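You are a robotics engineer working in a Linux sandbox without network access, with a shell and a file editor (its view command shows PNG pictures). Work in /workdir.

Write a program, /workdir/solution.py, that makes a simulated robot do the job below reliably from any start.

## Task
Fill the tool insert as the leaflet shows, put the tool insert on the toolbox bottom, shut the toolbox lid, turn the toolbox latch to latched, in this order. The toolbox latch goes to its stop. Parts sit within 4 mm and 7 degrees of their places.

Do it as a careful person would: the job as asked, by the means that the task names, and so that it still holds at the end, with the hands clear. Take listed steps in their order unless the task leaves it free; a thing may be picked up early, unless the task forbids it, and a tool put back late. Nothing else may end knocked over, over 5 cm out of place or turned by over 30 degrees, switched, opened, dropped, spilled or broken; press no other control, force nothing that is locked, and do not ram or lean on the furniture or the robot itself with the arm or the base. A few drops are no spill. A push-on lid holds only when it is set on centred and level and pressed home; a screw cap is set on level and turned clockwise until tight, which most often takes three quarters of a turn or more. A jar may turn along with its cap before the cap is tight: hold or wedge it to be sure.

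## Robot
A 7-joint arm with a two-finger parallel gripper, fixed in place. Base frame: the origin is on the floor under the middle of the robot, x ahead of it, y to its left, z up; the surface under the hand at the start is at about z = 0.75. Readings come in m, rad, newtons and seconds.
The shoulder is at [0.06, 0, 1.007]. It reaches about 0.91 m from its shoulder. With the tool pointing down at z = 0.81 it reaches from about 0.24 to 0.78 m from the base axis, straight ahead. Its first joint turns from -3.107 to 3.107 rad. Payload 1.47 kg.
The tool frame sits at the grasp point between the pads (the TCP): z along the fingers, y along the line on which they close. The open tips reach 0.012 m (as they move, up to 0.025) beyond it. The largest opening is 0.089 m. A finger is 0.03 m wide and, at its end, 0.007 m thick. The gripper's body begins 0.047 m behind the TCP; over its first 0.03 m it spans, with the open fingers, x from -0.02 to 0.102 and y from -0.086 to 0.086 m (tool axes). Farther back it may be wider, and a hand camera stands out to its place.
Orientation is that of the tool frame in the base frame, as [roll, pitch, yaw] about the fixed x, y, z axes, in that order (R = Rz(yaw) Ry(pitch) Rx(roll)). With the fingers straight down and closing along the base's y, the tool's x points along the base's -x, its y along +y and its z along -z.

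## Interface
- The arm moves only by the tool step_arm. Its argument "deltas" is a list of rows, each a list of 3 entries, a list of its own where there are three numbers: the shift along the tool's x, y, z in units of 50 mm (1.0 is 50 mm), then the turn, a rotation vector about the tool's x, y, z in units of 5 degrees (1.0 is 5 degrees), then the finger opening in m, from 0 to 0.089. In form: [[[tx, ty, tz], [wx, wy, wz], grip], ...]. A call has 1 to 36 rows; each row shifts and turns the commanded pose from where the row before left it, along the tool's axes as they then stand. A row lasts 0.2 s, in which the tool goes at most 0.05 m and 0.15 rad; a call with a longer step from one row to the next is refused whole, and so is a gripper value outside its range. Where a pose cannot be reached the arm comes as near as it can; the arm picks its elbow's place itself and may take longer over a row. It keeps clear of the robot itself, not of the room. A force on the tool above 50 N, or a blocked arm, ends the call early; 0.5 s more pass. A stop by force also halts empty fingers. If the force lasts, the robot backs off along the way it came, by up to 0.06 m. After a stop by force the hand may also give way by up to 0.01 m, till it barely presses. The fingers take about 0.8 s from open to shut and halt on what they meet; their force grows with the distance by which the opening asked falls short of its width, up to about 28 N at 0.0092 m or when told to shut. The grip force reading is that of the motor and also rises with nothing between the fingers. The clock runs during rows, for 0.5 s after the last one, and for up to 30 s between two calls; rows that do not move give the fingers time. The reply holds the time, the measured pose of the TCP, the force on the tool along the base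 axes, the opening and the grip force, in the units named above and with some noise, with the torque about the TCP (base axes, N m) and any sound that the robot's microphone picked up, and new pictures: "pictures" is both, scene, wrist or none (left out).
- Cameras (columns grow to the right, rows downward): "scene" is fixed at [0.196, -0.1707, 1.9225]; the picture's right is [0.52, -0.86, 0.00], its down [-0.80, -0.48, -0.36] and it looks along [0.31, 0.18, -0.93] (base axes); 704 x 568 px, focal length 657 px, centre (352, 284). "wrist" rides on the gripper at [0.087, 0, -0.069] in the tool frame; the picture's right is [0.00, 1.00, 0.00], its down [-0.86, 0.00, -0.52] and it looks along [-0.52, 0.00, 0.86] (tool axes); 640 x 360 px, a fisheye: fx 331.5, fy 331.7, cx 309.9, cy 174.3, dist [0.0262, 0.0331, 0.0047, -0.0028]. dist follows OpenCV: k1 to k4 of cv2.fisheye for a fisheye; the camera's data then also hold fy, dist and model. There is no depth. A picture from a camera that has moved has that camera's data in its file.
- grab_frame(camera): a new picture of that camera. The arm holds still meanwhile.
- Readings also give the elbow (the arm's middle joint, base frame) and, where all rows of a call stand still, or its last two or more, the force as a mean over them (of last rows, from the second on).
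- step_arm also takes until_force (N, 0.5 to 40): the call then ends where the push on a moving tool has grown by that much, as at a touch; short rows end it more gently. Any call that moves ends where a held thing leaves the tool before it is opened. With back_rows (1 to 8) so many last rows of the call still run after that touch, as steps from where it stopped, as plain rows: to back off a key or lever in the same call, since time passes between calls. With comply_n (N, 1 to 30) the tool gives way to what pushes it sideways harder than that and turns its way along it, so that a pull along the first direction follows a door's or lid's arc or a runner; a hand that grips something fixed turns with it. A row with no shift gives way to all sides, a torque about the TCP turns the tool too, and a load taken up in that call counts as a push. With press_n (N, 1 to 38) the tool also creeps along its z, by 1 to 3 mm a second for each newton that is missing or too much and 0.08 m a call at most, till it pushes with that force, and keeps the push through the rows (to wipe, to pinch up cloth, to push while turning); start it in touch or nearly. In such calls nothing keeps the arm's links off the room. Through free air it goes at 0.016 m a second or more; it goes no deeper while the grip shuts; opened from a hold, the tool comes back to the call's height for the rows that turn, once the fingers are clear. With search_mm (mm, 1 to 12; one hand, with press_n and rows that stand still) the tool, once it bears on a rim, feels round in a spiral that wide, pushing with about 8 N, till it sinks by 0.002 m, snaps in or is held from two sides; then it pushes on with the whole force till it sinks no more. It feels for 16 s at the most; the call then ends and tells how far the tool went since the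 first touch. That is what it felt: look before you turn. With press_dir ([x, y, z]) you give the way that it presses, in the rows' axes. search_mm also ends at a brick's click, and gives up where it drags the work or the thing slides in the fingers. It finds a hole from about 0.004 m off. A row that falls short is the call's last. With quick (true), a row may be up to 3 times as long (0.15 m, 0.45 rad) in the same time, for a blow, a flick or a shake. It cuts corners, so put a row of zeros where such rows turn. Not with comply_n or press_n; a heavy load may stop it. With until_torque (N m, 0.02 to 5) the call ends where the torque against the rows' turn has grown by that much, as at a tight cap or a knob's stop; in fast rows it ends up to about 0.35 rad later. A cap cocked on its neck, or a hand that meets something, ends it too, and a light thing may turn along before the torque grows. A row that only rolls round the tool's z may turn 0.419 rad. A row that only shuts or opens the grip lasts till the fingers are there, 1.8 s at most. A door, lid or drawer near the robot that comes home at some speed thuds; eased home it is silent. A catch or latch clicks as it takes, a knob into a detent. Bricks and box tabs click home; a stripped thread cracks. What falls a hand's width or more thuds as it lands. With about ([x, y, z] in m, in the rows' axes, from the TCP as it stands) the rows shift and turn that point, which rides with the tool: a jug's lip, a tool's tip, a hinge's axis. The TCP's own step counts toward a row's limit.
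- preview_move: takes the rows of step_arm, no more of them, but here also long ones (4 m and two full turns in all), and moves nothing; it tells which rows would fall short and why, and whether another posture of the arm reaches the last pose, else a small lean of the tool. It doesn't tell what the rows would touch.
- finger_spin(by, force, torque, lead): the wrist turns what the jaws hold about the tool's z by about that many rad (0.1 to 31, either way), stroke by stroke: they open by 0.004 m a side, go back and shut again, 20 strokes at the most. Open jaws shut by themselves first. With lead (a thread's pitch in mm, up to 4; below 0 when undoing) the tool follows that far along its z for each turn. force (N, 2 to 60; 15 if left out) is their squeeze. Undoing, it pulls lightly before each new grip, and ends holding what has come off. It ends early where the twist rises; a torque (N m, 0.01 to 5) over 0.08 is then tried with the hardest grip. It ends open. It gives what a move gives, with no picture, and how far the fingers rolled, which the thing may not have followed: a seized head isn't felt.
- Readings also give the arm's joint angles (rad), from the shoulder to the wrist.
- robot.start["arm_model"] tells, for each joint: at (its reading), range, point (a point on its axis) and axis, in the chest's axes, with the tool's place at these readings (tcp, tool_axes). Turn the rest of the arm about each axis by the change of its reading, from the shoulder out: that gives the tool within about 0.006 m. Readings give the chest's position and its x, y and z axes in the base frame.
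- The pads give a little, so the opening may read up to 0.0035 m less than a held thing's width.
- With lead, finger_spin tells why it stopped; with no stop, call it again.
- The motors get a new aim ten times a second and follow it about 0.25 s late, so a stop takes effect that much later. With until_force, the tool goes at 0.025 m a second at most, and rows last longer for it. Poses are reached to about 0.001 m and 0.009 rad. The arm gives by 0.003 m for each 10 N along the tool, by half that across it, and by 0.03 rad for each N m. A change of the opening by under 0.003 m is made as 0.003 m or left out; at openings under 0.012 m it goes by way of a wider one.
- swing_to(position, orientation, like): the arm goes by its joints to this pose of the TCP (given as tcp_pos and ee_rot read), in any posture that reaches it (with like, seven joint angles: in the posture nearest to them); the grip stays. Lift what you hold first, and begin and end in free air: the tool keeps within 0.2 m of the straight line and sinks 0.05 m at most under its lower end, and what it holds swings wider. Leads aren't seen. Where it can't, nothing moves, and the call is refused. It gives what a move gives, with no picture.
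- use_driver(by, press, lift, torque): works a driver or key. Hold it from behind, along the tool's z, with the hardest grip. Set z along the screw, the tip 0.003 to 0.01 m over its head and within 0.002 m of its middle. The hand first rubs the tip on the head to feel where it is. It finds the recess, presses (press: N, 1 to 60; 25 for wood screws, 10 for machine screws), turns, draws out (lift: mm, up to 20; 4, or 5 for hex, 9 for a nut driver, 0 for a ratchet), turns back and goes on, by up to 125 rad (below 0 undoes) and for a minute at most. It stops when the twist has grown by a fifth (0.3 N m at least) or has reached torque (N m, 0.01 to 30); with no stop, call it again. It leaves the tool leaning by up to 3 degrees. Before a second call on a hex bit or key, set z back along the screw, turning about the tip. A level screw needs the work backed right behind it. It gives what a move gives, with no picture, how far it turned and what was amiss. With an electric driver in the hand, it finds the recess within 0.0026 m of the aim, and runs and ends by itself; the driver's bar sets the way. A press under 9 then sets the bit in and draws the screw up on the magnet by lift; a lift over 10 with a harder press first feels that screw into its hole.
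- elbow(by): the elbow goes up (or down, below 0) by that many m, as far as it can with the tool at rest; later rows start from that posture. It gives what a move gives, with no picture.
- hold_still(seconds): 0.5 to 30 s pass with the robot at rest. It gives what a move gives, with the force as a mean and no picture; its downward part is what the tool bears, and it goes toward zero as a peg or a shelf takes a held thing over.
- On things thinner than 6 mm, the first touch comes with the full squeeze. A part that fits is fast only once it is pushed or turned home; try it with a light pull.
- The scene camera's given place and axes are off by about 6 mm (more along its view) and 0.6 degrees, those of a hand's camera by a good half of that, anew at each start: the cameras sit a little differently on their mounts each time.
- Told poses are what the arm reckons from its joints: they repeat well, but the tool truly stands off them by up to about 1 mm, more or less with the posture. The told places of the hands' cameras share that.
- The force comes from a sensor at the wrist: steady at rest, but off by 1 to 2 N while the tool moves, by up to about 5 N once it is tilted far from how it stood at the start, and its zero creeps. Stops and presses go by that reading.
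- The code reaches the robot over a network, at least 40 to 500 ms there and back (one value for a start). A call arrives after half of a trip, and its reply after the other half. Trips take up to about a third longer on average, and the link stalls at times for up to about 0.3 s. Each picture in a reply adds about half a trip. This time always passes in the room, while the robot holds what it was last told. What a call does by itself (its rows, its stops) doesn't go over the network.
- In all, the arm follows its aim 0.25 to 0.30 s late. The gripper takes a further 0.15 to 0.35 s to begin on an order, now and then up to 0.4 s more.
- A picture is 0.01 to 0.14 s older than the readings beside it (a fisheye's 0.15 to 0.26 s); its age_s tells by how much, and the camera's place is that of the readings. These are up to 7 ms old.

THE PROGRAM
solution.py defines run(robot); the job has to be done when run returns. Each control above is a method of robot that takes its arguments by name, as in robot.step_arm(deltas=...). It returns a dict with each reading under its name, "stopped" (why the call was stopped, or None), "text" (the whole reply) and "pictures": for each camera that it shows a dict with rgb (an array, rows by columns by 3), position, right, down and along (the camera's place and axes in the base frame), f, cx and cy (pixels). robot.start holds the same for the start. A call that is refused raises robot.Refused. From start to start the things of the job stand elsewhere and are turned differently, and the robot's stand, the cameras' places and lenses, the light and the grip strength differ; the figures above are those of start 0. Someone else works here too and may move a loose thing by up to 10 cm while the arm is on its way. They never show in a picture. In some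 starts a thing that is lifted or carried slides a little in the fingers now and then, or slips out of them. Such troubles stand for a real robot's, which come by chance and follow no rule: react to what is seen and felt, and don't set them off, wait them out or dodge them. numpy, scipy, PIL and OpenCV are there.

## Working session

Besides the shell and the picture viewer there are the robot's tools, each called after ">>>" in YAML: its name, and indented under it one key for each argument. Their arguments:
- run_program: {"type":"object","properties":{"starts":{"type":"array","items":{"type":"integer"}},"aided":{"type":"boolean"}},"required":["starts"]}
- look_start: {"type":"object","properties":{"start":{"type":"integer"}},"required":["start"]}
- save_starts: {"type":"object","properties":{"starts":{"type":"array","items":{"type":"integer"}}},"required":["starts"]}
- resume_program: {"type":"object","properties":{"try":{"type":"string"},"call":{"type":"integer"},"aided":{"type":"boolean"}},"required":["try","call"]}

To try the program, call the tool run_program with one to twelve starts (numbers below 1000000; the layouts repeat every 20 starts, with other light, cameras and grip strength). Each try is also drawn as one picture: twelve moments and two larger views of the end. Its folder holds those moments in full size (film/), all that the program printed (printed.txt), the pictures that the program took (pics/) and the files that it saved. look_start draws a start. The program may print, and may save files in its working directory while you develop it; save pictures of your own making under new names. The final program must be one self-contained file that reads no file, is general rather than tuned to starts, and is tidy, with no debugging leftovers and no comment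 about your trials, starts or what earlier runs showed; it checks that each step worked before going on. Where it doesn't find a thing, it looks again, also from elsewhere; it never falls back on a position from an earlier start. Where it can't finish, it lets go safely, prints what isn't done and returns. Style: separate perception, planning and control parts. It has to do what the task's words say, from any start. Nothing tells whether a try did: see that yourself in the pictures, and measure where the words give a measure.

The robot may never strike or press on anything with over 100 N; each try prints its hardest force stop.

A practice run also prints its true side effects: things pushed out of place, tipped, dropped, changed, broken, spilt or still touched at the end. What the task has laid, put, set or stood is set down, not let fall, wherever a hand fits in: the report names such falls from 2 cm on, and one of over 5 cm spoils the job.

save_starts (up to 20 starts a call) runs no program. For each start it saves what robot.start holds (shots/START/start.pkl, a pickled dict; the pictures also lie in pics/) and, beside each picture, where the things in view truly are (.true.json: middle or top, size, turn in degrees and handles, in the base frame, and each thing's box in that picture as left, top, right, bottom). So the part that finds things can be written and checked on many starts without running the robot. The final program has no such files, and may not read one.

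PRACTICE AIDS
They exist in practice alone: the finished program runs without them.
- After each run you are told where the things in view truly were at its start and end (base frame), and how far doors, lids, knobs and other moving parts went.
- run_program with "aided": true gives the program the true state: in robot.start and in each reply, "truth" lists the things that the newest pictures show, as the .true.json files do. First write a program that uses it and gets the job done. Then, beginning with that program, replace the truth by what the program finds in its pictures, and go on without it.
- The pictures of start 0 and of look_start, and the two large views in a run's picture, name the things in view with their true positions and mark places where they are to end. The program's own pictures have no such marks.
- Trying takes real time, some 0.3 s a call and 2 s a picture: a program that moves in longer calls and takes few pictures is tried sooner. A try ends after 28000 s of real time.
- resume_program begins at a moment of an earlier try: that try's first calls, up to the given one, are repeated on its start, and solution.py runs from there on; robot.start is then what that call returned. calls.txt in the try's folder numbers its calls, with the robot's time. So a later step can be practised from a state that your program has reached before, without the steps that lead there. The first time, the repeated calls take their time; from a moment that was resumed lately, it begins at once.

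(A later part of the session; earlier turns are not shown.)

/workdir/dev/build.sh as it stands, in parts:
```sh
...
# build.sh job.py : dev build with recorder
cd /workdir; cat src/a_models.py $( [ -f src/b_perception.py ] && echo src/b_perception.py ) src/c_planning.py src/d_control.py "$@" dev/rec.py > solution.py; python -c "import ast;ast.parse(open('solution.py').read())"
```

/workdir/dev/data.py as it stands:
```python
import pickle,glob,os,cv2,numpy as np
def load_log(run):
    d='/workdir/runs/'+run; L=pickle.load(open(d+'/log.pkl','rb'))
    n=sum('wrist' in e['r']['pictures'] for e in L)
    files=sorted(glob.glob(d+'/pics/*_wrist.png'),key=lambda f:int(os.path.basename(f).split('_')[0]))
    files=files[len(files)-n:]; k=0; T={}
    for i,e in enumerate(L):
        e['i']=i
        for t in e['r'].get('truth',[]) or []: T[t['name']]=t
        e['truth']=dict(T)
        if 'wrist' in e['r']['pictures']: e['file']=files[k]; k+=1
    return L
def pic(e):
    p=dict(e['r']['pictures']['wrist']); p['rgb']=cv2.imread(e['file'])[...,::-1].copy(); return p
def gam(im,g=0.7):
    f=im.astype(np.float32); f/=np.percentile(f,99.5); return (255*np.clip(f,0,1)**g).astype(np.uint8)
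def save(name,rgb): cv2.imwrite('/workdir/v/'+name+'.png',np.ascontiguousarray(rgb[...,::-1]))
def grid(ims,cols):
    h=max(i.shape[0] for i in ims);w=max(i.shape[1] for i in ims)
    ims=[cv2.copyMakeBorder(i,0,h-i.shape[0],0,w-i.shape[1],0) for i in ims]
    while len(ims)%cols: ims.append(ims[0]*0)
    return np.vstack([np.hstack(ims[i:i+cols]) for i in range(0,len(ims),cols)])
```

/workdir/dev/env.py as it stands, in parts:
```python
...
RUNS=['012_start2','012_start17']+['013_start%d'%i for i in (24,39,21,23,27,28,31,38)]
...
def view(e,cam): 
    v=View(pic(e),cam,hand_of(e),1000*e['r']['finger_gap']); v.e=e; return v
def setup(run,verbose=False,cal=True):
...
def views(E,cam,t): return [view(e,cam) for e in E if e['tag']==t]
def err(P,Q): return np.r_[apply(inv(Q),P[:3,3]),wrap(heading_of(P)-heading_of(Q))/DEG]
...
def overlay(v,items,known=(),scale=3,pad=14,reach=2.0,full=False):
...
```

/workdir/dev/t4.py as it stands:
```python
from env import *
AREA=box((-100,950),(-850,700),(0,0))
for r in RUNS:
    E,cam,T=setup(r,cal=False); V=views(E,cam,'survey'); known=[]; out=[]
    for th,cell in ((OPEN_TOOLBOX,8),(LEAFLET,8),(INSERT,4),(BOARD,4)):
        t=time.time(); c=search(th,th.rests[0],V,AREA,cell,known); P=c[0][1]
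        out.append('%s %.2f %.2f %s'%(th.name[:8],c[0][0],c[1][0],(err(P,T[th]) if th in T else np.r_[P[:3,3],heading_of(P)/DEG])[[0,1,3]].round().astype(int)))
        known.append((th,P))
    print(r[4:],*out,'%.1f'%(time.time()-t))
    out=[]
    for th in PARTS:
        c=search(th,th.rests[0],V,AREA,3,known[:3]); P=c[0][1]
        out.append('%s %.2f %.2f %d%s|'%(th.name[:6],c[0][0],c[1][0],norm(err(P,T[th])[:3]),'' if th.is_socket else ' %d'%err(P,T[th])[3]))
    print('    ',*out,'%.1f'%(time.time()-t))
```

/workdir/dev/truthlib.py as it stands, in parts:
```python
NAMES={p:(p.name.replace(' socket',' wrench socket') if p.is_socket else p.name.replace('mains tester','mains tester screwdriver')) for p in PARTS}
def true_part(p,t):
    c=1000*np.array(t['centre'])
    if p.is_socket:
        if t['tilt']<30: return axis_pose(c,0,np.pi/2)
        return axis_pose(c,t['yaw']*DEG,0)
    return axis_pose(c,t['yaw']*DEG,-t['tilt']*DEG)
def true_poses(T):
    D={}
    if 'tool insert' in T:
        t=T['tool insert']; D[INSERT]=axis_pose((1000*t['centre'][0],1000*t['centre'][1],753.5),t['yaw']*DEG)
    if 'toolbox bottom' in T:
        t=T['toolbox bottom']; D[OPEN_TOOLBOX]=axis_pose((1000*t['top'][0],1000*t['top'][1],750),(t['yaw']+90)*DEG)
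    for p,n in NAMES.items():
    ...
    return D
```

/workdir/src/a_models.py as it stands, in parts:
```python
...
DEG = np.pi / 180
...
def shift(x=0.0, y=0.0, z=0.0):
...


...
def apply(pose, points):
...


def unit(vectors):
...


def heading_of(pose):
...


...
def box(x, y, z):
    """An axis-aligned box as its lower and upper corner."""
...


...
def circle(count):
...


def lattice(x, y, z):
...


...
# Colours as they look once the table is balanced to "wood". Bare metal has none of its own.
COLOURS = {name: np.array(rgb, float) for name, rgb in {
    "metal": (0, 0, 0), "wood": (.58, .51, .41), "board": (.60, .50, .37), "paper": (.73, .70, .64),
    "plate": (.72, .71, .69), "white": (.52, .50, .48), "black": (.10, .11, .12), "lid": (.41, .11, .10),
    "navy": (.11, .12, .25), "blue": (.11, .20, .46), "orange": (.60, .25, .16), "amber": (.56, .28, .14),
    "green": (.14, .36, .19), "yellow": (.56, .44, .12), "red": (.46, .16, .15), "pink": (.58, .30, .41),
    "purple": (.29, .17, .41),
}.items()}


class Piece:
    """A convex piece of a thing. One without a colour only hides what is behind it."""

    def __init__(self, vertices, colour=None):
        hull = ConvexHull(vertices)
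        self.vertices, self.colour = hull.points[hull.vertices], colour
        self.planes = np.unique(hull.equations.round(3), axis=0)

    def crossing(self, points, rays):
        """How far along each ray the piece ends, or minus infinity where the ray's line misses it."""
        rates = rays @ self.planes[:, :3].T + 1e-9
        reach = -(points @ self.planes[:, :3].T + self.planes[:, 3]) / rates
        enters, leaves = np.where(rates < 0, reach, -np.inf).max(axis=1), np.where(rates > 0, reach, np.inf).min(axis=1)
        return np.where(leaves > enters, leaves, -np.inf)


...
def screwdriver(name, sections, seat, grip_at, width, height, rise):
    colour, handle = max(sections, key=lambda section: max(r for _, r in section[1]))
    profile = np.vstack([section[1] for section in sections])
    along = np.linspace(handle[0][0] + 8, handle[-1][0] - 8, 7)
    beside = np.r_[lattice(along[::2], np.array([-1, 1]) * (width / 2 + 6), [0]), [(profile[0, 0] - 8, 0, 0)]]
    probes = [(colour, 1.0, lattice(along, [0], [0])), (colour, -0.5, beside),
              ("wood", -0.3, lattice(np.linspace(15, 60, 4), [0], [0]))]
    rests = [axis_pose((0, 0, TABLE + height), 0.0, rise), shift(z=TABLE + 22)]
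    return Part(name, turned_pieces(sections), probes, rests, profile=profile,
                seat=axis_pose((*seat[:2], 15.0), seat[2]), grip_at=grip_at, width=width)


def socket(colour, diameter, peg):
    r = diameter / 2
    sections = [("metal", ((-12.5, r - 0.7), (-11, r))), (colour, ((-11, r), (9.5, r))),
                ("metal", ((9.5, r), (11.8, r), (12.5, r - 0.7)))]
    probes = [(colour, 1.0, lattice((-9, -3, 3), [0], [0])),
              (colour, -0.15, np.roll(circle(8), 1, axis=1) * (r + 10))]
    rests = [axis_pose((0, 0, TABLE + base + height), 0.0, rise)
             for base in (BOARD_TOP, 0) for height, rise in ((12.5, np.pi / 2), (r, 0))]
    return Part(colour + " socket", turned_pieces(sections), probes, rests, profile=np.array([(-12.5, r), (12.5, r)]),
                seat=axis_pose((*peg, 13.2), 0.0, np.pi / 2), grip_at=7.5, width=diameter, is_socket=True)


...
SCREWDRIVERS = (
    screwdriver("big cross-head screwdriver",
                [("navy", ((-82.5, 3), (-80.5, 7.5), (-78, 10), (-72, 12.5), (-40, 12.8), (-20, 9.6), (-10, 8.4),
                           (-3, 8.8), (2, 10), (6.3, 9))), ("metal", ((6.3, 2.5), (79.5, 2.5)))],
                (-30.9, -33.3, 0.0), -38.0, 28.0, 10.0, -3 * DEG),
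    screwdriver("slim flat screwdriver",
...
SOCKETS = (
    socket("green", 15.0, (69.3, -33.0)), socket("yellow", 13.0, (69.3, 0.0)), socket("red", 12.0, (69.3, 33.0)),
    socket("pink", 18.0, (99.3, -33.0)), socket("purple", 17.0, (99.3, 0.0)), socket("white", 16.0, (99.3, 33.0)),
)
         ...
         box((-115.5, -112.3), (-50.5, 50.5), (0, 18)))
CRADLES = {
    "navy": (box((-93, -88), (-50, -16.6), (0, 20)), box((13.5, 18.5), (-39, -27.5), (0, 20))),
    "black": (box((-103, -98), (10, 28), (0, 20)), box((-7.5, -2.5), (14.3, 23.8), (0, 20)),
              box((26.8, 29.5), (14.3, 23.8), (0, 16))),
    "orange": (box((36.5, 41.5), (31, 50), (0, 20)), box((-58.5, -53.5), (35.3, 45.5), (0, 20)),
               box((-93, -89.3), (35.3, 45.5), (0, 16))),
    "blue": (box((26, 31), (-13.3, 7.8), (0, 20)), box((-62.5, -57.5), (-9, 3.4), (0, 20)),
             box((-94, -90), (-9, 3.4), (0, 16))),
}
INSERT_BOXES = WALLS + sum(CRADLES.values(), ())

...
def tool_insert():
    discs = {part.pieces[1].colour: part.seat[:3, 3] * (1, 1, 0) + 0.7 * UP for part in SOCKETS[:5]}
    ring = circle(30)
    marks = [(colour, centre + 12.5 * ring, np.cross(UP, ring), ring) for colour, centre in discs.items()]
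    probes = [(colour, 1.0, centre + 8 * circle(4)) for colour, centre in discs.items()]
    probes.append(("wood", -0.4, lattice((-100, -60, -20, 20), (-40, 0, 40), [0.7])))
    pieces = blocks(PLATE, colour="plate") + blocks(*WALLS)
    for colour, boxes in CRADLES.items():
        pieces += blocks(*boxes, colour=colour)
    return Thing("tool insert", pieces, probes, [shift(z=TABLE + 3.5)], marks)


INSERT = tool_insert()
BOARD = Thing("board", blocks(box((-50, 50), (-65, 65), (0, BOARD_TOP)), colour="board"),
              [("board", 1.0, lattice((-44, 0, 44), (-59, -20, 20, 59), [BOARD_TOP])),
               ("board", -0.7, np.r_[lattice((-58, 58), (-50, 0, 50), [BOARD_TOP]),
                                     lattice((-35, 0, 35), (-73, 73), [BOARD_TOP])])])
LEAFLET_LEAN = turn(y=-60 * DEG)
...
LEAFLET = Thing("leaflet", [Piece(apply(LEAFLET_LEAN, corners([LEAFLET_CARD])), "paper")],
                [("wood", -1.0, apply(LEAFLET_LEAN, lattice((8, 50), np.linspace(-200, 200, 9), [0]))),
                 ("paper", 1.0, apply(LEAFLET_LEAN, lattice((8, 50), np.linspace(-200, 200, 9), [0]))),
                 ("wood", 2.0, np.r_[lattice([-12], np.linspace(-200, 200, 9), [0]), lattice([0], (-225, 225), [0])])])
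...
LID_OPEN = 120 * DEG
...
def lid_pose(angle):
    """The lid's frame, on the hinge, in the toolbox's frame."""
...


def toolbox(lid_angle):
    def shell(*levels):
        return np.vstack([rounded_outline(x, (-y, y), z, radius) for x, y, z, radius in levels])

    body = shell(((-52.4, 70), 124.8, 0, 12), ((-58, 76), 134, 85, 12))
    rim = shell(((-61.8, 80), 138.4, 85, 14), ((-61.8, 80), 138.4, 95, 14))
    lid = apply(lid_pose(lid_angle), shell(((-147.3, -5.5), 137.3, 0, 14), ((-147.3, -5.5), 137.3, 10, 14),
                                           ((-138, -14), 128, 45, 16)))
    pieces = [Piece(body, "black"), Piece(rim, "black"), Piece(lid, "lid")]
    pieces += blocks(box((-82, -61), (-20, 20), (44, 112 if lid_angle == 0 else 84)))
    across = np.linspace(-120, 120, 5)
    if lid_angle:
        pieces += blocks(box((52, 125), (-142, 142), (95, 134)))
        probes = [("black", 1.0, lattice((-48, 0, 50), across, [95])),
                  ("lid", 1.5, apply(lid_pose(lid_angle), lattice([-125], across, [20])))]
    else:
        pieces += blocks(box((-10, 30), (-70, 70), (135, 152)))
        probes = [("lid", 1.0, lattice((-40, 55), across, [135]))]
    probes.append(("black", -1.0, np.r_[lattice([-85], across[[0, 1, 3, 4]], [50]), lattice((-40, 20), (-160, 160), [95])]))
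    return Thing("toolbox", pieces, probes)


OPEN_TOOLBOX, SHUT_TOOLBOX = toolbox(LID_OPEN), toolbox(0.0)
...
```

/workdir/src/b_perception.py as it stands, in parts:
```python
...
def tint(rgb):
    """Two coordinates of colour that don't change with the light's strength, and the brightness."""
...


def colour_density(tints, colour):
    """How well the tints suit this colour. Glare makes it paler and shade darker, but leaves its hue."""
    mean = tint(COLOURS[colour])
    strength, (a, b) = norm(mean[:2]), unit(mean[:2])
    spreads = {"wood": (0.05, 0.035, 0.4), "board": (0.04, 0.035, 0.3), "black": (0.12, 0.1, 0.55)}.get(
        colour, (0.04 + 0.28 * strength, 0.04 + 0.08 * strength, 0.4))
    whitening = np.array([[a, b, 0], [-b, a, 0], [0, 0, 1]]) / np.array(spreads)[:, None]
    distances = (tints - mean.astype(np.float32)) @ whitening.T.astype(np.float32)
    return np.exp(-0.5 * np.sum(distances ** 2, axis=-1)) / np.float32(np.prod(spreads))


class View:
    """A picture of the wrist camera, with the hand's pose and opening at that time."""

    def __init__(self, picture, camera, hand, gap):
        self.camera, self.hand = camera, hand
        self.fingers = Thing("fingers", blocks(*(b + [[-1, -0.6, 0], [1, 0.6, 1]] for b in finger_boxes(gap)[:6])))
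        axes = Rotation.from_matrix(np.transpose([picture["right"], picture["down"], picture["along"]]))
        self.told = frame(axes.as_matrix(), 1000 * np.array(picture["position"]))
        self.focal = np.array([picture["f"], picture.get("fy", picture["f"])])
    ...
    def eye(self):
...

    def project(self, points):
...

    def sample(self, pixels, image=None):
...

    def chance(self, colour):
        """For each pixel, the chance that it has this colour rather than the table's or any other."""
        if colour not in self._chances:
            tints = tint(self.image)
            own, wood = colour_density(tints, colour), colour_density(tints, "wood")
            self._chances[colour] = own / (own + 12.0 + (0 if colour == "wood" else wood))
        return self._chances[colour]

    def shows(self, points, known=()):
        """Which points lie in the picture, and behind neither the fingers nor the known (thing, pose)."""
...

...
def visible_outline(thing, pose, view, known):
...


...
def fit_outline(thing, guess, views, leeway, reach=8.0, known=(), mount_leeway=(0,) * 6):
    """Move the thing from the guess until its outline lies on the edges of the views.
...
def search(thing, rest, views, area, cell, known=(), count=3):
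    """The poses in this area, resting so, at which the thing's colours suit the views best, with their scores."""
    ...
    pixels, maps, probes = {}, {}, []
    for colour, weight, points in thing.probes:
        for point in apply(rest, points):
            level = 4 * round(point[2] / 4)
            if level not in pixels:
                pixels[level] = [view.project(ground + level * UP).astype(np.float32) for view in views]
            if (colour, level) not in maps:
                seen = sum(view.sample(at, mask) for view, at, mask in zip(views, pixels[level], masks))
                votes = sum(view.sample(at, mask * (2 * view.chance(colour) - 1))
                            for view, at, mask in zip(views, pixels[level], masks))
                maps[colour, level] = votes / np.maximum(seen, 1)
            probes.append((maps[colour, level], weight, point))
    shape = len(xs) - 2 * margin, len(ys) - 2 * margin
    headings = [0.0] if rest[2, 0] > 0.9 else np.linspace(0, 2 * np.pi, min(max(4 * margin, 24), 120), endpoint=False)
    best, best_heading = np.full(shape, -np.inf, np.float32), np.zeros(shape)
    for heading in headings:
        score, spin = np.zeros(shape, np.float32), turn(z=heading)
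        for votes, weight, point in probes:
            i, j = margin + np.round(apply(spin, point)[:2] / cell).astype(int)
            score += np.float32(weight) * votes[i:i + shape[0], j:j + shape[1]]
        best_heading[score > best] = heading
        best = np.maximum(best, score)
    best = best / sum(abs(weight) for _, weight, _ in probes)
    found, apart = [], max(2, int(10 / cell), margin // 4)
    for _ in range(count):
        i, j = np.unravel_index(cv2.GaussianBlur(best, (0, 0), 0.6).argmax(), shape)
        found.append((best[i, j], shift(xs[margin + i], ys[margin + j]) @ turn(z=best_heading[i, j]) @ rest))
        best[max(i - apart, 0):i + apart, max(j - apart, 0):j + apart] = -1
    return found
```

```bash
cd /workdir && python - <<'E'
s=open('src/a_models.py').read()
i=s.index('CRADLES = {'); j=s.index('INSERT_BOXES =')
s=s[:i]+'''CRADLES = {
    "navy": (box((-93, -88), (-50, -16.3), (0, 19.5)), box((13.3, 18.6), (-39.1, -27.4), (0, 20.5))),
    "black": (box((-103, -98), (10, 28), (0, 19)), box((-7.6, -2.4), (14.3, 23.9), (0, 19.6)),
              box((26.6, 29.3), (14.9, 23.2), (0, 16.5))),
    "orange": (box((36.5, 41.7), (31.2, 49.4), (0, 18.6)), box((-58.8, -53.6), (35.4, 45.1), (0, 19.7)),
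               box((-92.5, -89.5), (36.3, 44.2), (0, 17))),
    "blue": (box((25.5, 30.5), (-13.7, 7.9), (0, 19.5)), box((-62.7, -57.5), (-9.3, 3.5), (0, 20)),
             box((-93.7, -90.3), (-7, 1.4), (0, 16.8))),
}
'''+s[j:]
open('src/a_models.py','w').write(s)
E
cd dev && cat > t5.py <<'E'
from env import *
import pickle
S={}
def add(n,v,P,pose,known=()):
    W=apply(pose,P); W=W[v.shows(W,known)]
    if len(W): S.setdefault(n,[]).append(v.sample(v.project(W)[:,None])[:,0])
rng=np.random.default_rng(0)
def rnd(x,y,z,n=25): return np.c_[rng.uniform(*x,n),rng.uniform(*y,n),rng.uniform(*z,n)]
AREA=box((-100,950),(-850,700),(0,0))
for run in RUNS:
    E,cam,T=setup(run); V=views(E,cam,'survey')
    known=[(OPEN_TOOLBOX,T[OPEN_TOOLBOX]),(INSERT,T[INSERT])]
    lf=search(LEAFLET,LEAFLET.rests[0],V,AREA,8,known)[0][1]
    c=np.mean([T[p][:3,3] for p in SOCKETS],0)
    for e in E:
        v=view(e,cam); t=e['tag']; D=true_poses(e['truth']); far=' far' if t=='survey' else ''
        if t in('cal','survey'):
            for p in SOCKETS[:5]: add(p.pieces[1].colour+' disc',v,p.seat[:3,3]*(1,1,0)+(0,0,.8)+8*circle(12),T[INSERT],known)
            add('plate',v,rnd((-45,-15),(-45,45),(0.1,0.1)),T[INSERT],known)
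        for p,cn in zip(SCREWDRIVERS,('navy','black','orange','blue')):
            if t in(p.name,'survey'): add(cn,v,rnd((-55,-25),(-3,3),(0,0)),D[p],known)
        if t in('board','survey'):
            for p in SOCKETS: add(p.pieces[1].colour+far,v,rnd((-9,3),(-2,2),(-2,2)),D[p],known)
            add('board',v,rnd((-30,30),(-30,30),(-12,-12)),shift(*c),[(p,D[p]) for p in SOCKETS])
        if t in('box','survey'):
            add('lid',v,rnd((-140,-90),(-120,120),(5,5)),T[OPEN_TOOLBOX]@lid_pose(LID_OPEN)); add('box',v,rnd((-50,40),(-120,120),(95,95)),T[OPEN_TOOLBOX])
        add('paper',v,rnd((10,100),(-190,190),(0,0)),lf@LEAFLET_LEAN,known)
        add('wood',v,rnd((330,720),(-400,200),(750,750),12),np.eye(4),list(D.items())+[(BOARD,shift(c[0],c[1],750))])
S={k:np.vstack(v) for k,v in S.items()}; pickle.dump(S,open('S.pkl','wb'))
def plot(names):
    im=np.full((620,620,3),255,np.uint8)
    for x in np.arange(-1,1.21,.2):
        u=int(280+x*270); cv2.line(im,(u,0),(u,620),(0,0,0) if abs(x)<.01 else (220,220,220)); u=int(340-x*270); cv2.line(im,(0,u),(620,u),(0,0,0) if abs(x)<.01 else (220,220,220))
    for n in names:
        c=S[n][rng.permutation(len(S[n]))[:700]]; f=tint(c); col=tuple(int(x) for x in np.clip(np.median(c,0)/np.median(c,0).max(),0,1)**1.6*220)
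        if n in('black','white','white far','paper','box'): col={'paper':(0,200,200)}.get(n,(0,0,0))
        if n=='board': col=(255,120,0)
        for a,b,_ in f: cv2.circle(im,(int(280+a*270),int(340-b*270)),1,col,-1)
    cv2.putText(im,' '.join(names),(2,12),0,.4,(0,0,0)); return im
cs=['green','yellow','red','pink','purple']
save('a',grid([plot(['wood']+[c+' disc' for c in cs]),plot(['board']+cs+['white']),plot(['board']+[c+' far' for c in cs+['white']]),plot(['wood','navy','black','orange','blue']),plot(['wood','lid','box']),plot(['wood','board','paper'])],3))
for n,c in S.items(): print('%-12s'%n,np.median(c,0),'tint',np.median(tint(c),0),np.percentile(tint(c)[:,2],[5,95]))
E
python t5.py
```

```text
paper        [0.69 0.65 0.62] tint [ 0.03  0.07 -0.37] [-1.24 -0.11]
wood         [0.6  0.52 0.41] tint [ 0.09  0.22 -0.61] [-1.42 -0.43]
green disc   [0.15 0.3  0.18] tint [-0.41  0.1  -1.45] [-2.14 -0.62]
yellow disc  [0.64 0.51 0.22] tint [ 0.14  0.74 -0.77] [-1.74 -0.35]
red disc     [0.6  0.26 0.24] tint [ 0.53  0.34 -0.94] [-2.11 -0.43]
pink disc    [0.74 0.44 0.56] tint [ 0.36  0.01 -0.49] [-1.4  -0.25]
purple disc  [0.33 0.23 0.41] tint [ 0.25 -0.34 -1.02] [-1.75 -0.44]
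orange       [0.68 0.31 0.19] tint [ 0.52  0.61 -0.93] [-1.57 -0.5 ]
blue         [0.11 0.2  0.46] tint [-0.34 -0.76 -1.33] [-1.71 -0.9 ]
green far    [0.25 0.31 0.19] tint [-0.14  0.25 -1.26] [-1.74 -0.27]
yellow far   [0.48 0.36 0.14] tint [ 0.18  0.7  -1.09] [-1.64 -0.11]
red far      [0.39 0.19 0.13] tint [ 0.44  0.5  -1.37] [-1.87 -0.34]
pink far     [0.57 0.39 0.41] tint [ 0.29  0.11 -0.71] [-1.33 -0.17]
purple far   [0.4  0.3  0.37] tint [ 0.2  -0.07 -0.94] [-1.51 -0.38]
white far    [0.5  0.45 0.39] tint [ 0.05  0.12 -0.72] [-1.01  0.04]
board        [0.66 0.54 0.39] tint [ 0.12  0.31 -0.58] [-1.55 -0.35]
lid          [0.38 0.09 0.07] tint [ 0.81  0.57 -1.69] [-2.61 -1.34]
box          [0.09 0.09 0.1 ] tint [-0.01 -0.03 -2.02] [-3.08 -0.57]
plate        [0.76 0.76 0.74] tint [-0.    0.02 -0.23] [-1.07 -0.08]
navy         [0.14 0.15 0.31] tint [-0.04 -0.55 -1.48] [-2.19 -0.88]
black        [0.16 0.15 0.15] tint [ 0.   -0.01 -1.64] [-2.29 -1.09]
green        [0.4  0.56 0.42] tint [-0.16  0.09 -0.7 ] [-2.04  0.06]
yellow       [0.44 0.39 0.28] tint [ 0.1   0.33 -0.87] [-1.94 -0.01]
red          [0.63 0.49 0.48] tint [ 0.14  0.11 -0.58] [-2.24  0.18]
pink         [0.41 0.29 0.33] tint [ 0.24  0.03 -0.97] [-1.57 -0.22]
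purple       [0.4  0.32 0.45] tint [ 0.17 -0.21 -0.86] [-1.74 -0.32]
white        [0.41 0.39 0.36] tint [ 0.02  0.03 -0.86] [-1.4  -0.06]
```

View /workdir/v/a.png

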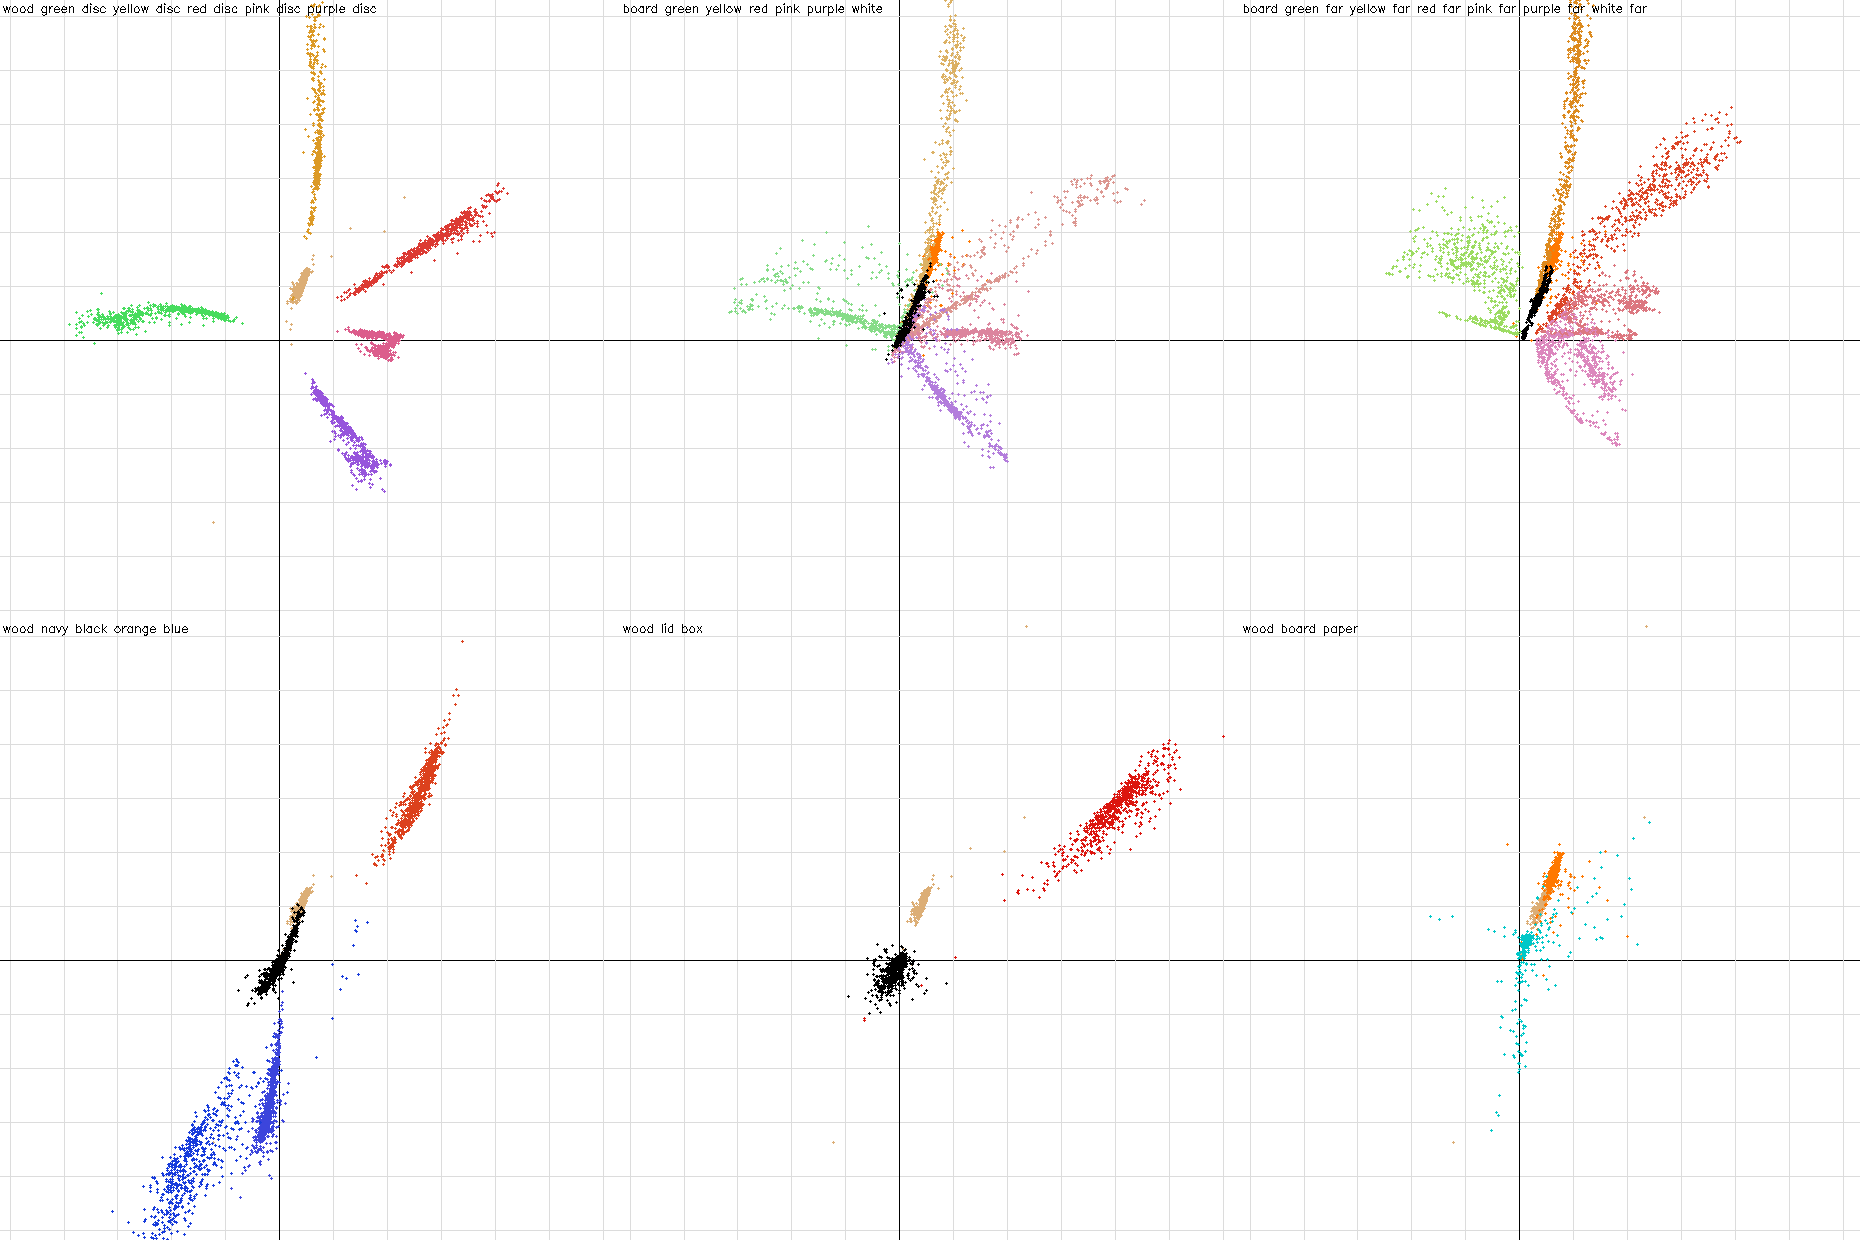

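```bash
cd /workdir && python - <<'E'
s=open('src/b_perception.py').read()
i=s.index('def colour_density'); j=s.index('class View:')
s=s[:i]+'''def between(values, low, high, soft):
    return np.clip(np.minimum(values - low, high - values) / soft + 0.5, 0, 1)


def colour_chance(tints, colour):
    """How well the tints suit this colour, which glare may pale and the wood around may bleed into."""
    hues, wood = tints[..., :2], tint(COLOURS["wood"])[:2]
    warmth = hues @ unit(wood)
    vividness = norm(hues - np.clip(warmth, 0, 0.4)[..., None] * unit(wood), axis=-1)
    if colour in PLAIN_COLOURS:
        warm, bright, vivid = PLAIN_COLOURS[colour]
        return between(warmth, *warm, 0.05) * between(tints[..., 2], *bright, 0.3) * between(vividness, -1, vivid, 0.04)
    pure, near = tint(COLOURS[colour])[:2], 0.0
    for base in (0 * wood, 0.5 * wood, wood):
        share = np.clip((hues - base) @ (pure - base) / norm(pure - base) ** 2, 0, 1.7)
        off = norm(hues - base - share[..., None] * (pure - base), axis=-1)
        near = np.maximum(near, np.exp(-0.5 * (off / (0.025 + 0.08 * share * norm(pure))) ** 2))
    return near * between(vividness, 0.1, 9, 0.1)


'''+s[j:]
i=s.index('            tints = tint(self.image)\n'); j=s.index('        return self._chances[colour]')
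s=s[:i]+'''            self._chances[colour] = colour_chance(tint(self.image), colour).astype(np.float32)
'''+s[j:]
s=s.replace("For each pixel, the chance that it has this colour rather than the table's or any other.","For each pixel, the chance that it has this colour.")
s=s.replace("mask * (2 * view.chance(colour) - 1))","mask * view.chance(colour))")
s=s.replace("maps[colour, level] = votes / np.maximum(seen, 1)","maps[colour, level] = (votes + 0.02) / (seen + 0.06)")
s=s.replace("best / sum(abs(weight) for _, weight, _ in probes)","best / sum(max(weight, 0) for _, weight, _ in probes)")
open('src/b_perception.py','w').write(s)
s=open('src/a_models.py').read()
i=s.index('COLOURS = {'); j=s.index('class Piece')
s=s[:i]+'''COLOURS = {name: np.array(rgb, float) for name, rgb in {
    "metal": (0, 0, 0), "wood": (.58, .51, .41), "board": (.66, .54, .37), "white": (.74, .73, .71),
    "black": (.10, .11, .12), "lid": (.38, .09, .07), "navy": (.12, .13, .29), "blue": (.11, .20, .46),
    "orange": (.64, .27, .15), "amber": (.56, .28, .14), "green": (.15, .36, .19), "yellow": (.56, .44, .12),
    "red": (.48, .16, .15), "pink": (.58, .32, .42), "purple": (.29, .17, .41),
}.items()}

# Colours between grey and wood: their ranges of warmth and of brightness, and how vivid they get.
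PLAIN_COLOURS = {"wood": ((0.14, 0.5), (-2.4, 1), 0.05), "board": ((0.28, 0.5), (-2, 1), 0.06),
                 "white": ((-0.1, 0.125), (-1.45, 1), 0.06), "black": ((-0.3, 0.14), (-9, -1.25), 0.18)}


'''+s[j:]
s=s.replace('''    probes = [(colour, 1.0, lattice(along, [0], [0])), (colour, -0.5, beside),
              ("wood", -0.3, lattice(np.linspace(15, 60, 4), [0], [0]))]''','''    probes = [(colour, 1.0, lattice(along, [0], [0])), (colour, -1.0, beside), ("wood", 0.2, beside),
              ("wood", -0.3, lattice(np.linspace(15, 60, 4), [0], [0])),
              ("wood", 0.3, lattice(np.linspace(25, 60, 2), (-8, 8), [0]))]''')
s=s.replace('''(colour, ((-11, r), (9.5, r))),''','''(colour.replace("white", "metal"), ((-11, r), (9.5, r))),''')
s=s.replace('''    probes = [(colour, 1.0, lattice((-9, -3, 3), [0], [0])),
              (colour, -0.15, np.roll(circle(8), 1, axis=1) * (r + 10))]''','''    around = np.roll(circle(8), 1, axis=1) * (r + 12)
    probes = [(colour, 1.0, lattice((-9, -3, 3), [0], [0])), (colour, -0.3, around), ("wood", 0.1, around)]''')
s=s.replace('colour="plate"','colour="white"').replace('"paper"','"white"')
s=s.replace('''probes.append(("wood", -0.4, lattice((-100, -60, -20, 20), (-40, 0, 40), [0.7])))''','''probes.append(("white", 0.5, lattice((-75, -35, 5), (-42, -18, 30), [0.7])))''')
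s=s.replace('''                [("wood", -1.0, apply(LEAFLET_LEAN, lattice((8, 50), np.linspace(-200, 200, 9), [0]))),
                 ("white"''','''                [("white"''')
s=s.replace('''probes.append(("black", -1.0,''','''probes.append(("wood", 1.0,''')
open('src/a_models.py','w').write(s)
E
cd dev && python t4.py
```

```text
start2 toolbox 0.86 0.66 [-10   3  -2] leaflet 0.89 0.82 [780 -90   0] tool ins 0.79 0.49 [1 3 0] board 0.70 0.48 [672  58   4] 0.2
     big cr 0.93 0.83 4 2| slim f 0.76 0.74 79 169| slim c 0.76 0.72 2 -1| mains  0.73 0.67 1 3| green  0.49 0.39 8| yellow 0.67 0.37 4| red so 0.61 0.57 43| pink s 0.59 0.49 1| purple 0.93 0.79 14| white  0.95 0.89 292| 3.7
start17 toolbox 0.82 0.66 [ 5 -3  6] leaflet 0.93 0.82 [ 788 -130    6] tool ins 0.93 0.52 [ 1  7 -2] board 0.66 0.56 [668   6   4] 0.2
     big cr 0.94 0.85 3 0| slim f 0.64 0.62 618 43| slim c 0.74 0.71 2 0| mains  0.57 0.55 4 -3| green  0.62 0.35 1| yellow 0.57 0.42 9| red so 0.57 0.50 0| pink s 0.90 0.45 2| purple 0.85 0.43 2| white  0.95 0.94 260| 3.8
start24 toolbox 0.77 0.61 [ 0 13  4] leaflet 0.91 0.87 [ 580 -562  -48] tool ins 0.77 0.44 [-1  4  0] board 0.62 0.47 [ 592 -438  131] 0.2
     big cr 0.92 0.82 5 -2| slim f 0.82 0.81 81 -179| slim c 0.81 0.73 5 0| mains  0.85 0.77 8 0| green  0.49 0.33 11| yellow 0.73 0.39 7| red so 0.57 0.54 155| pink s 0.63 0.67 8| purple 0.47 0.36 11| white  0.77 0.76 604| 3.5
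start39 toolbox 0.85 0.66 [-3 -1  0] leaflet 0.90 0.84 [ 820 -202   -3] tool ins 0.71 0.42 [ 1 -5  0] board 0.70 0.52 [716 -46 176] 0.2
     big cr 0.90 0.83 2 0| slim f 0.61 0.60 537 -158| slim c 0.59 0.59 80 178| mains  0.77 0.71 4 0| green  0.43 0.40 1| yellow 0.68 0.41 3| red so 0.73 0.71 205| pink s 0.92 0.57 12| purple 0.70 0.40 2| white  0.71 0.69 605| 4.5
start21 toolbox 0.81 0.64 [ 3 -6  1] leaflet 0.92 0.87 [812 -74  -9] tool ins 0.74 0.42 [-4 -2  1] board 0.76 0.58 [720  54   4] 0.2
     big cr 0.84 0.77 5 -4| slim f 0.76 0.66 309 -50| slim c 0.84 0.78 5 0| mains  0.70 0.64 6 1| green  0.70 0.34 4| yellow 0.65 0.33 1| red so 0.67 0.71 2| pink s 0.92 0.54 3| purple 0.86 0.37 3| white  0.81 0.71 3| 4.0
start23 toolbox 0.81 0.69 [6 3 5] leaflet 0.90 0.86 [ 756 -122    0] tool ins 0.82 0.40 [ 2 10 -3] board 0.73 0.48 [676   6  -4] 0.2
     big cr 0.96 0.87 6 -1| slim f 0.81 0.81 659 8| slim c 0.67 0.65 1 0| mains  0.87 0.82 7 0| green  0.62 0.37 7| yellow 0.74 0.53 6| red so 0.56 0.48 70| pink s 0.85 0.55 5| purple 0.77 0.37 5| white  0.91 0.92 244| 4.7
start27 toolbox 0.87 0.68 [ 1  1 -1] leaflet 0.92 0.81 [ 820 -122    9] tool ins 0.76 0.46 [ 5  0 -1] board 0.71 0.55 [720   2 176] 0.2
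     big cr 0.96 0.85 3 -2| slim f 0.79 0.76 77 178| slim c 0.88 0.80 8 0| mains  0.82 0.76 8 -3| green  0.59 0.37 4| yellow 0.72 0.37 3| red so 0.67 0.57 4| pink s 0.56 0.64 1| purple 0.72 0.39 4| white  0.86 0.78 240| 3.6
start28 toolbox 0.82 0.62 [ 9  1 -1] leaflet 0.90 0.88 [ 756 -114    0] tool ins 0.82 0.44 [ 4 -4  2] board 0.80 0.58 [672   6 176] 0.2
     big cr 0.95 0.86 3 -1| slim f 0.71 0.72 79 -176| slim c 0.85 0.79 3 -1| mains  0.85 0.79 11 -2| green  0.74 0.43 5| yellow 0.66 0.43 5| red so 0.62 0.64 617| pink s 0.66 0.64 3| purple 0.77 0.38 7| white  0.86 0.95 286| 3.7
start31 toolbox 0.87 0.61 [ -7 -11  -3] leaflet 0.92 0.87 [740  14   0] tool ins 0.92 0.57 [ 1 -5  0] board 0.88 0.60 [668 102 176] 0.2
     big cr 0.92 0.84 3 0| slim f 0.70 0.68 74 176| slim c 0.72 0.69 3 -2| mains  0.68 0.66 4 -1| green  0.53 0.40 1| yellow 0.57 0.57 6| red so 0.75 0.67 66| pink s 0.69 0.76 4| purple 0.76 0.64 5| white  0.75 0.80 619| 3.6
start38 toolbox 0.84 0.68 [-2 -9  4] leaflet 0.93 0.87 [ 796 -178    3] tool ins 0.82 0.42 [-2  0  1] board 0.81 0.60 [720 -26  -4] 0.2
     big cr 0.96 0.84 2 0| slim f 0.71 0.67 921 -11| slim c 0.85 0.76 5 0| mains  0.83 0.76 5 -2| green  0.57 0.38 4| yellow 0.64 0.38 3| red so 0.59 0.58 3| pink s 0.69 0.63 1| purple 0.82 0.39 2| white  0.73 0.71 163| 3.1
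```

```bash
cd /workdir/dev && cat > t6.py <<'E'
from env import *
AREA=box((-100,950),(-850,700),(0,0))
ims=[]
for r in RUNS:
    E,cam,T=setup(r); V=views(E,cam,'survey'); known=[]; out=[]
    for th,cell in ((OPEN_TOOLBOX,8),(LEAFLET,8),(INSERT,4),(BOARD,4)):
        P=search(th,th.rests[0],V,AREA,cell,known)[0][1]
        W=[v for v in V if len(visible_outline(th,P,v,known))>40]
        f=fit_outline(th,P,W,th.leeway,16,known); P=f.pose
        out.append('%s %s %s'%(th.name[:8],np.array(f.support),(err(P,T[th]) if th in T else np.r_[P[:3,3],heading_of(P)/DEG])[[0,1,3]].round(1)))
        known.append((th,P))
    B=views(E,cam,'box'); f=fit_outline(OPEN_TOOLBOX,known[0][1],B,OPEN_TOOLBOX.leeway,8)
    print(r[4:],*out,np.array(f.support),err(f.pose,T[OPEN_TOOLBOX]).round(1))
    if r==RUNS[5]:
        known[0]=OPEN_TOOLBOX,f.pose
        ims=[overlay(v,known,known,scale=1.5,full=True) for v in V[:2]+B[::2]]
save('a',grid(ims,2))
E
python t6.py
```

```text
start2 toolbox [0.88 0.57] [-0.3 -0.3 -0.4] leaflet [0.99 0.8  0.73] [777.  -97.4   0.6] tool ins [0.95 0.92 0.95] [ 0.4 -0.9  0. ] board [0.67 0.71 0.41] [670.6  55.5   0.2] [0.72 0.78 0.44] [-0.4 -0.5  0.6 -0.6]
start17 toolbox [0.76 0.61] [3.7 2.  1.5] leaflet [1.   0.64 0.92] [ 790.1 -132.9    5.5] tool ins [0.71 0.96 0.89] [ 0.3  1.5 -0.2] board [0.41 0.36 0.51 0.07] [ 672.     5.7 -179.6] [0.76 0.77 0.6 ] [1.2 1.6 0.4 0. ]
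start24 toolbox [0.77 0.65 0.42 0.85] [-7.7  1.5  0. ] leaflet [0.91 0.77 0.84] [ 577.4 -558.7  -47.8] tool ins [0.83 0.96 0.91] [-1.   1.3 -0. ] board [0.32 0.89 0.47] [ 585.8 -436.   135.2] [0.82 0.81 0.42] [ 2.6 -0.6  0.6 -0.1]
start39 toolbox [0.78 0.49] [ 0.4  0.3 -0.5] leaflet [0.96 0.75 0.88] [ 823.7 -204.2   -3.5] tool ins [0.81 0.96 0.66] [ 1.2  1.6 -0. ] board [0.33 0.23 0.38] [722.5 -44.5 179.7] [0.64 0.78 0.28] [ 0.6  0.4  0.3 -0.5]
start21 toolbox [0.84 0.51] [ 2.1  0.6 -0.3] leaflet [0.97 0.76 1.  ] [819.3 -79.7  -6.2] tool ins [0.9  0.96 0.93] [-0.6 -1.2  0.1] board [0.41 0.33 0.27] [723.7  54.4  -0.1] [0.7  0.73 0.47] [ 1.4  0.7  0.6 -0.4]
start23 toolbox [0.85 0.48] [ 1.8  0.6 -0.6] leaflet [1.   0.78 0.  ] [ 760.  -117.4   -2.5] tool ins [0.72 0.85] [-0.5  2.1  0.2] board [0.25 0.66 0.44] [ 673.9    6.1 -179.9] [0.82 0.81 0.49] [ 1.6  0.6  0.5 -0.7]
start27 toolbox [0.79 0.38] [ 2.   0.9 -0.5] leaflet [0.74 0.94 0.05] [ 819.9 -118.4    6.9] tool ins [0.49 0.96 0.69] [-0.6  1.1  0.1] board [0.54 0.77 0.31] [722.2   5.6 179.9] [0.79 0.56 0.59] [-1.3  1.1  0.2  0.1]
start28 toolbox [0.83 0.69] [ 1.7 -1.9  0.1] leaflet [0.49 0.65 0.72] [ 749.5 -123.3    0.2] tool ins [0.97 0.96 0.65] [-0.  -0.9 -0.2] board [0.25 0.17 0.32] [680.3   4.6 169.7] [0.73 0.79 0.54] [ 1.5 -0.8  0.5 -0. ]
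start31 toolbox [0.45 0.56] [-2.6  4.4 -2.3] leaflet [0.88 0.55 0.7 ] [741.9   9.6   0.2] tool ins [0.83 0.93 0.84] [-0.8  0.7  0.3] board [0.51 0.6  0.4 ] [688.2 104.    0.1] [0.67 0.78 0.5 ] [ 1.8 -1.1  0.5 -0. ]
start38 toolbox [0.9  0.66] [-0.8  0.3 -0.4] leaflet [1.   0.8  0.85] [ 797.1 -185.     1.9] tool ins [0.89 0.96 0.94] [ 0.2  0.3 -0.1] board [0.42 0.4  0.46] [ 737.3  -29.6 -178. ] [0.76 0.64 0.79] [-2.2 -0.5  0.7  0.1]
```

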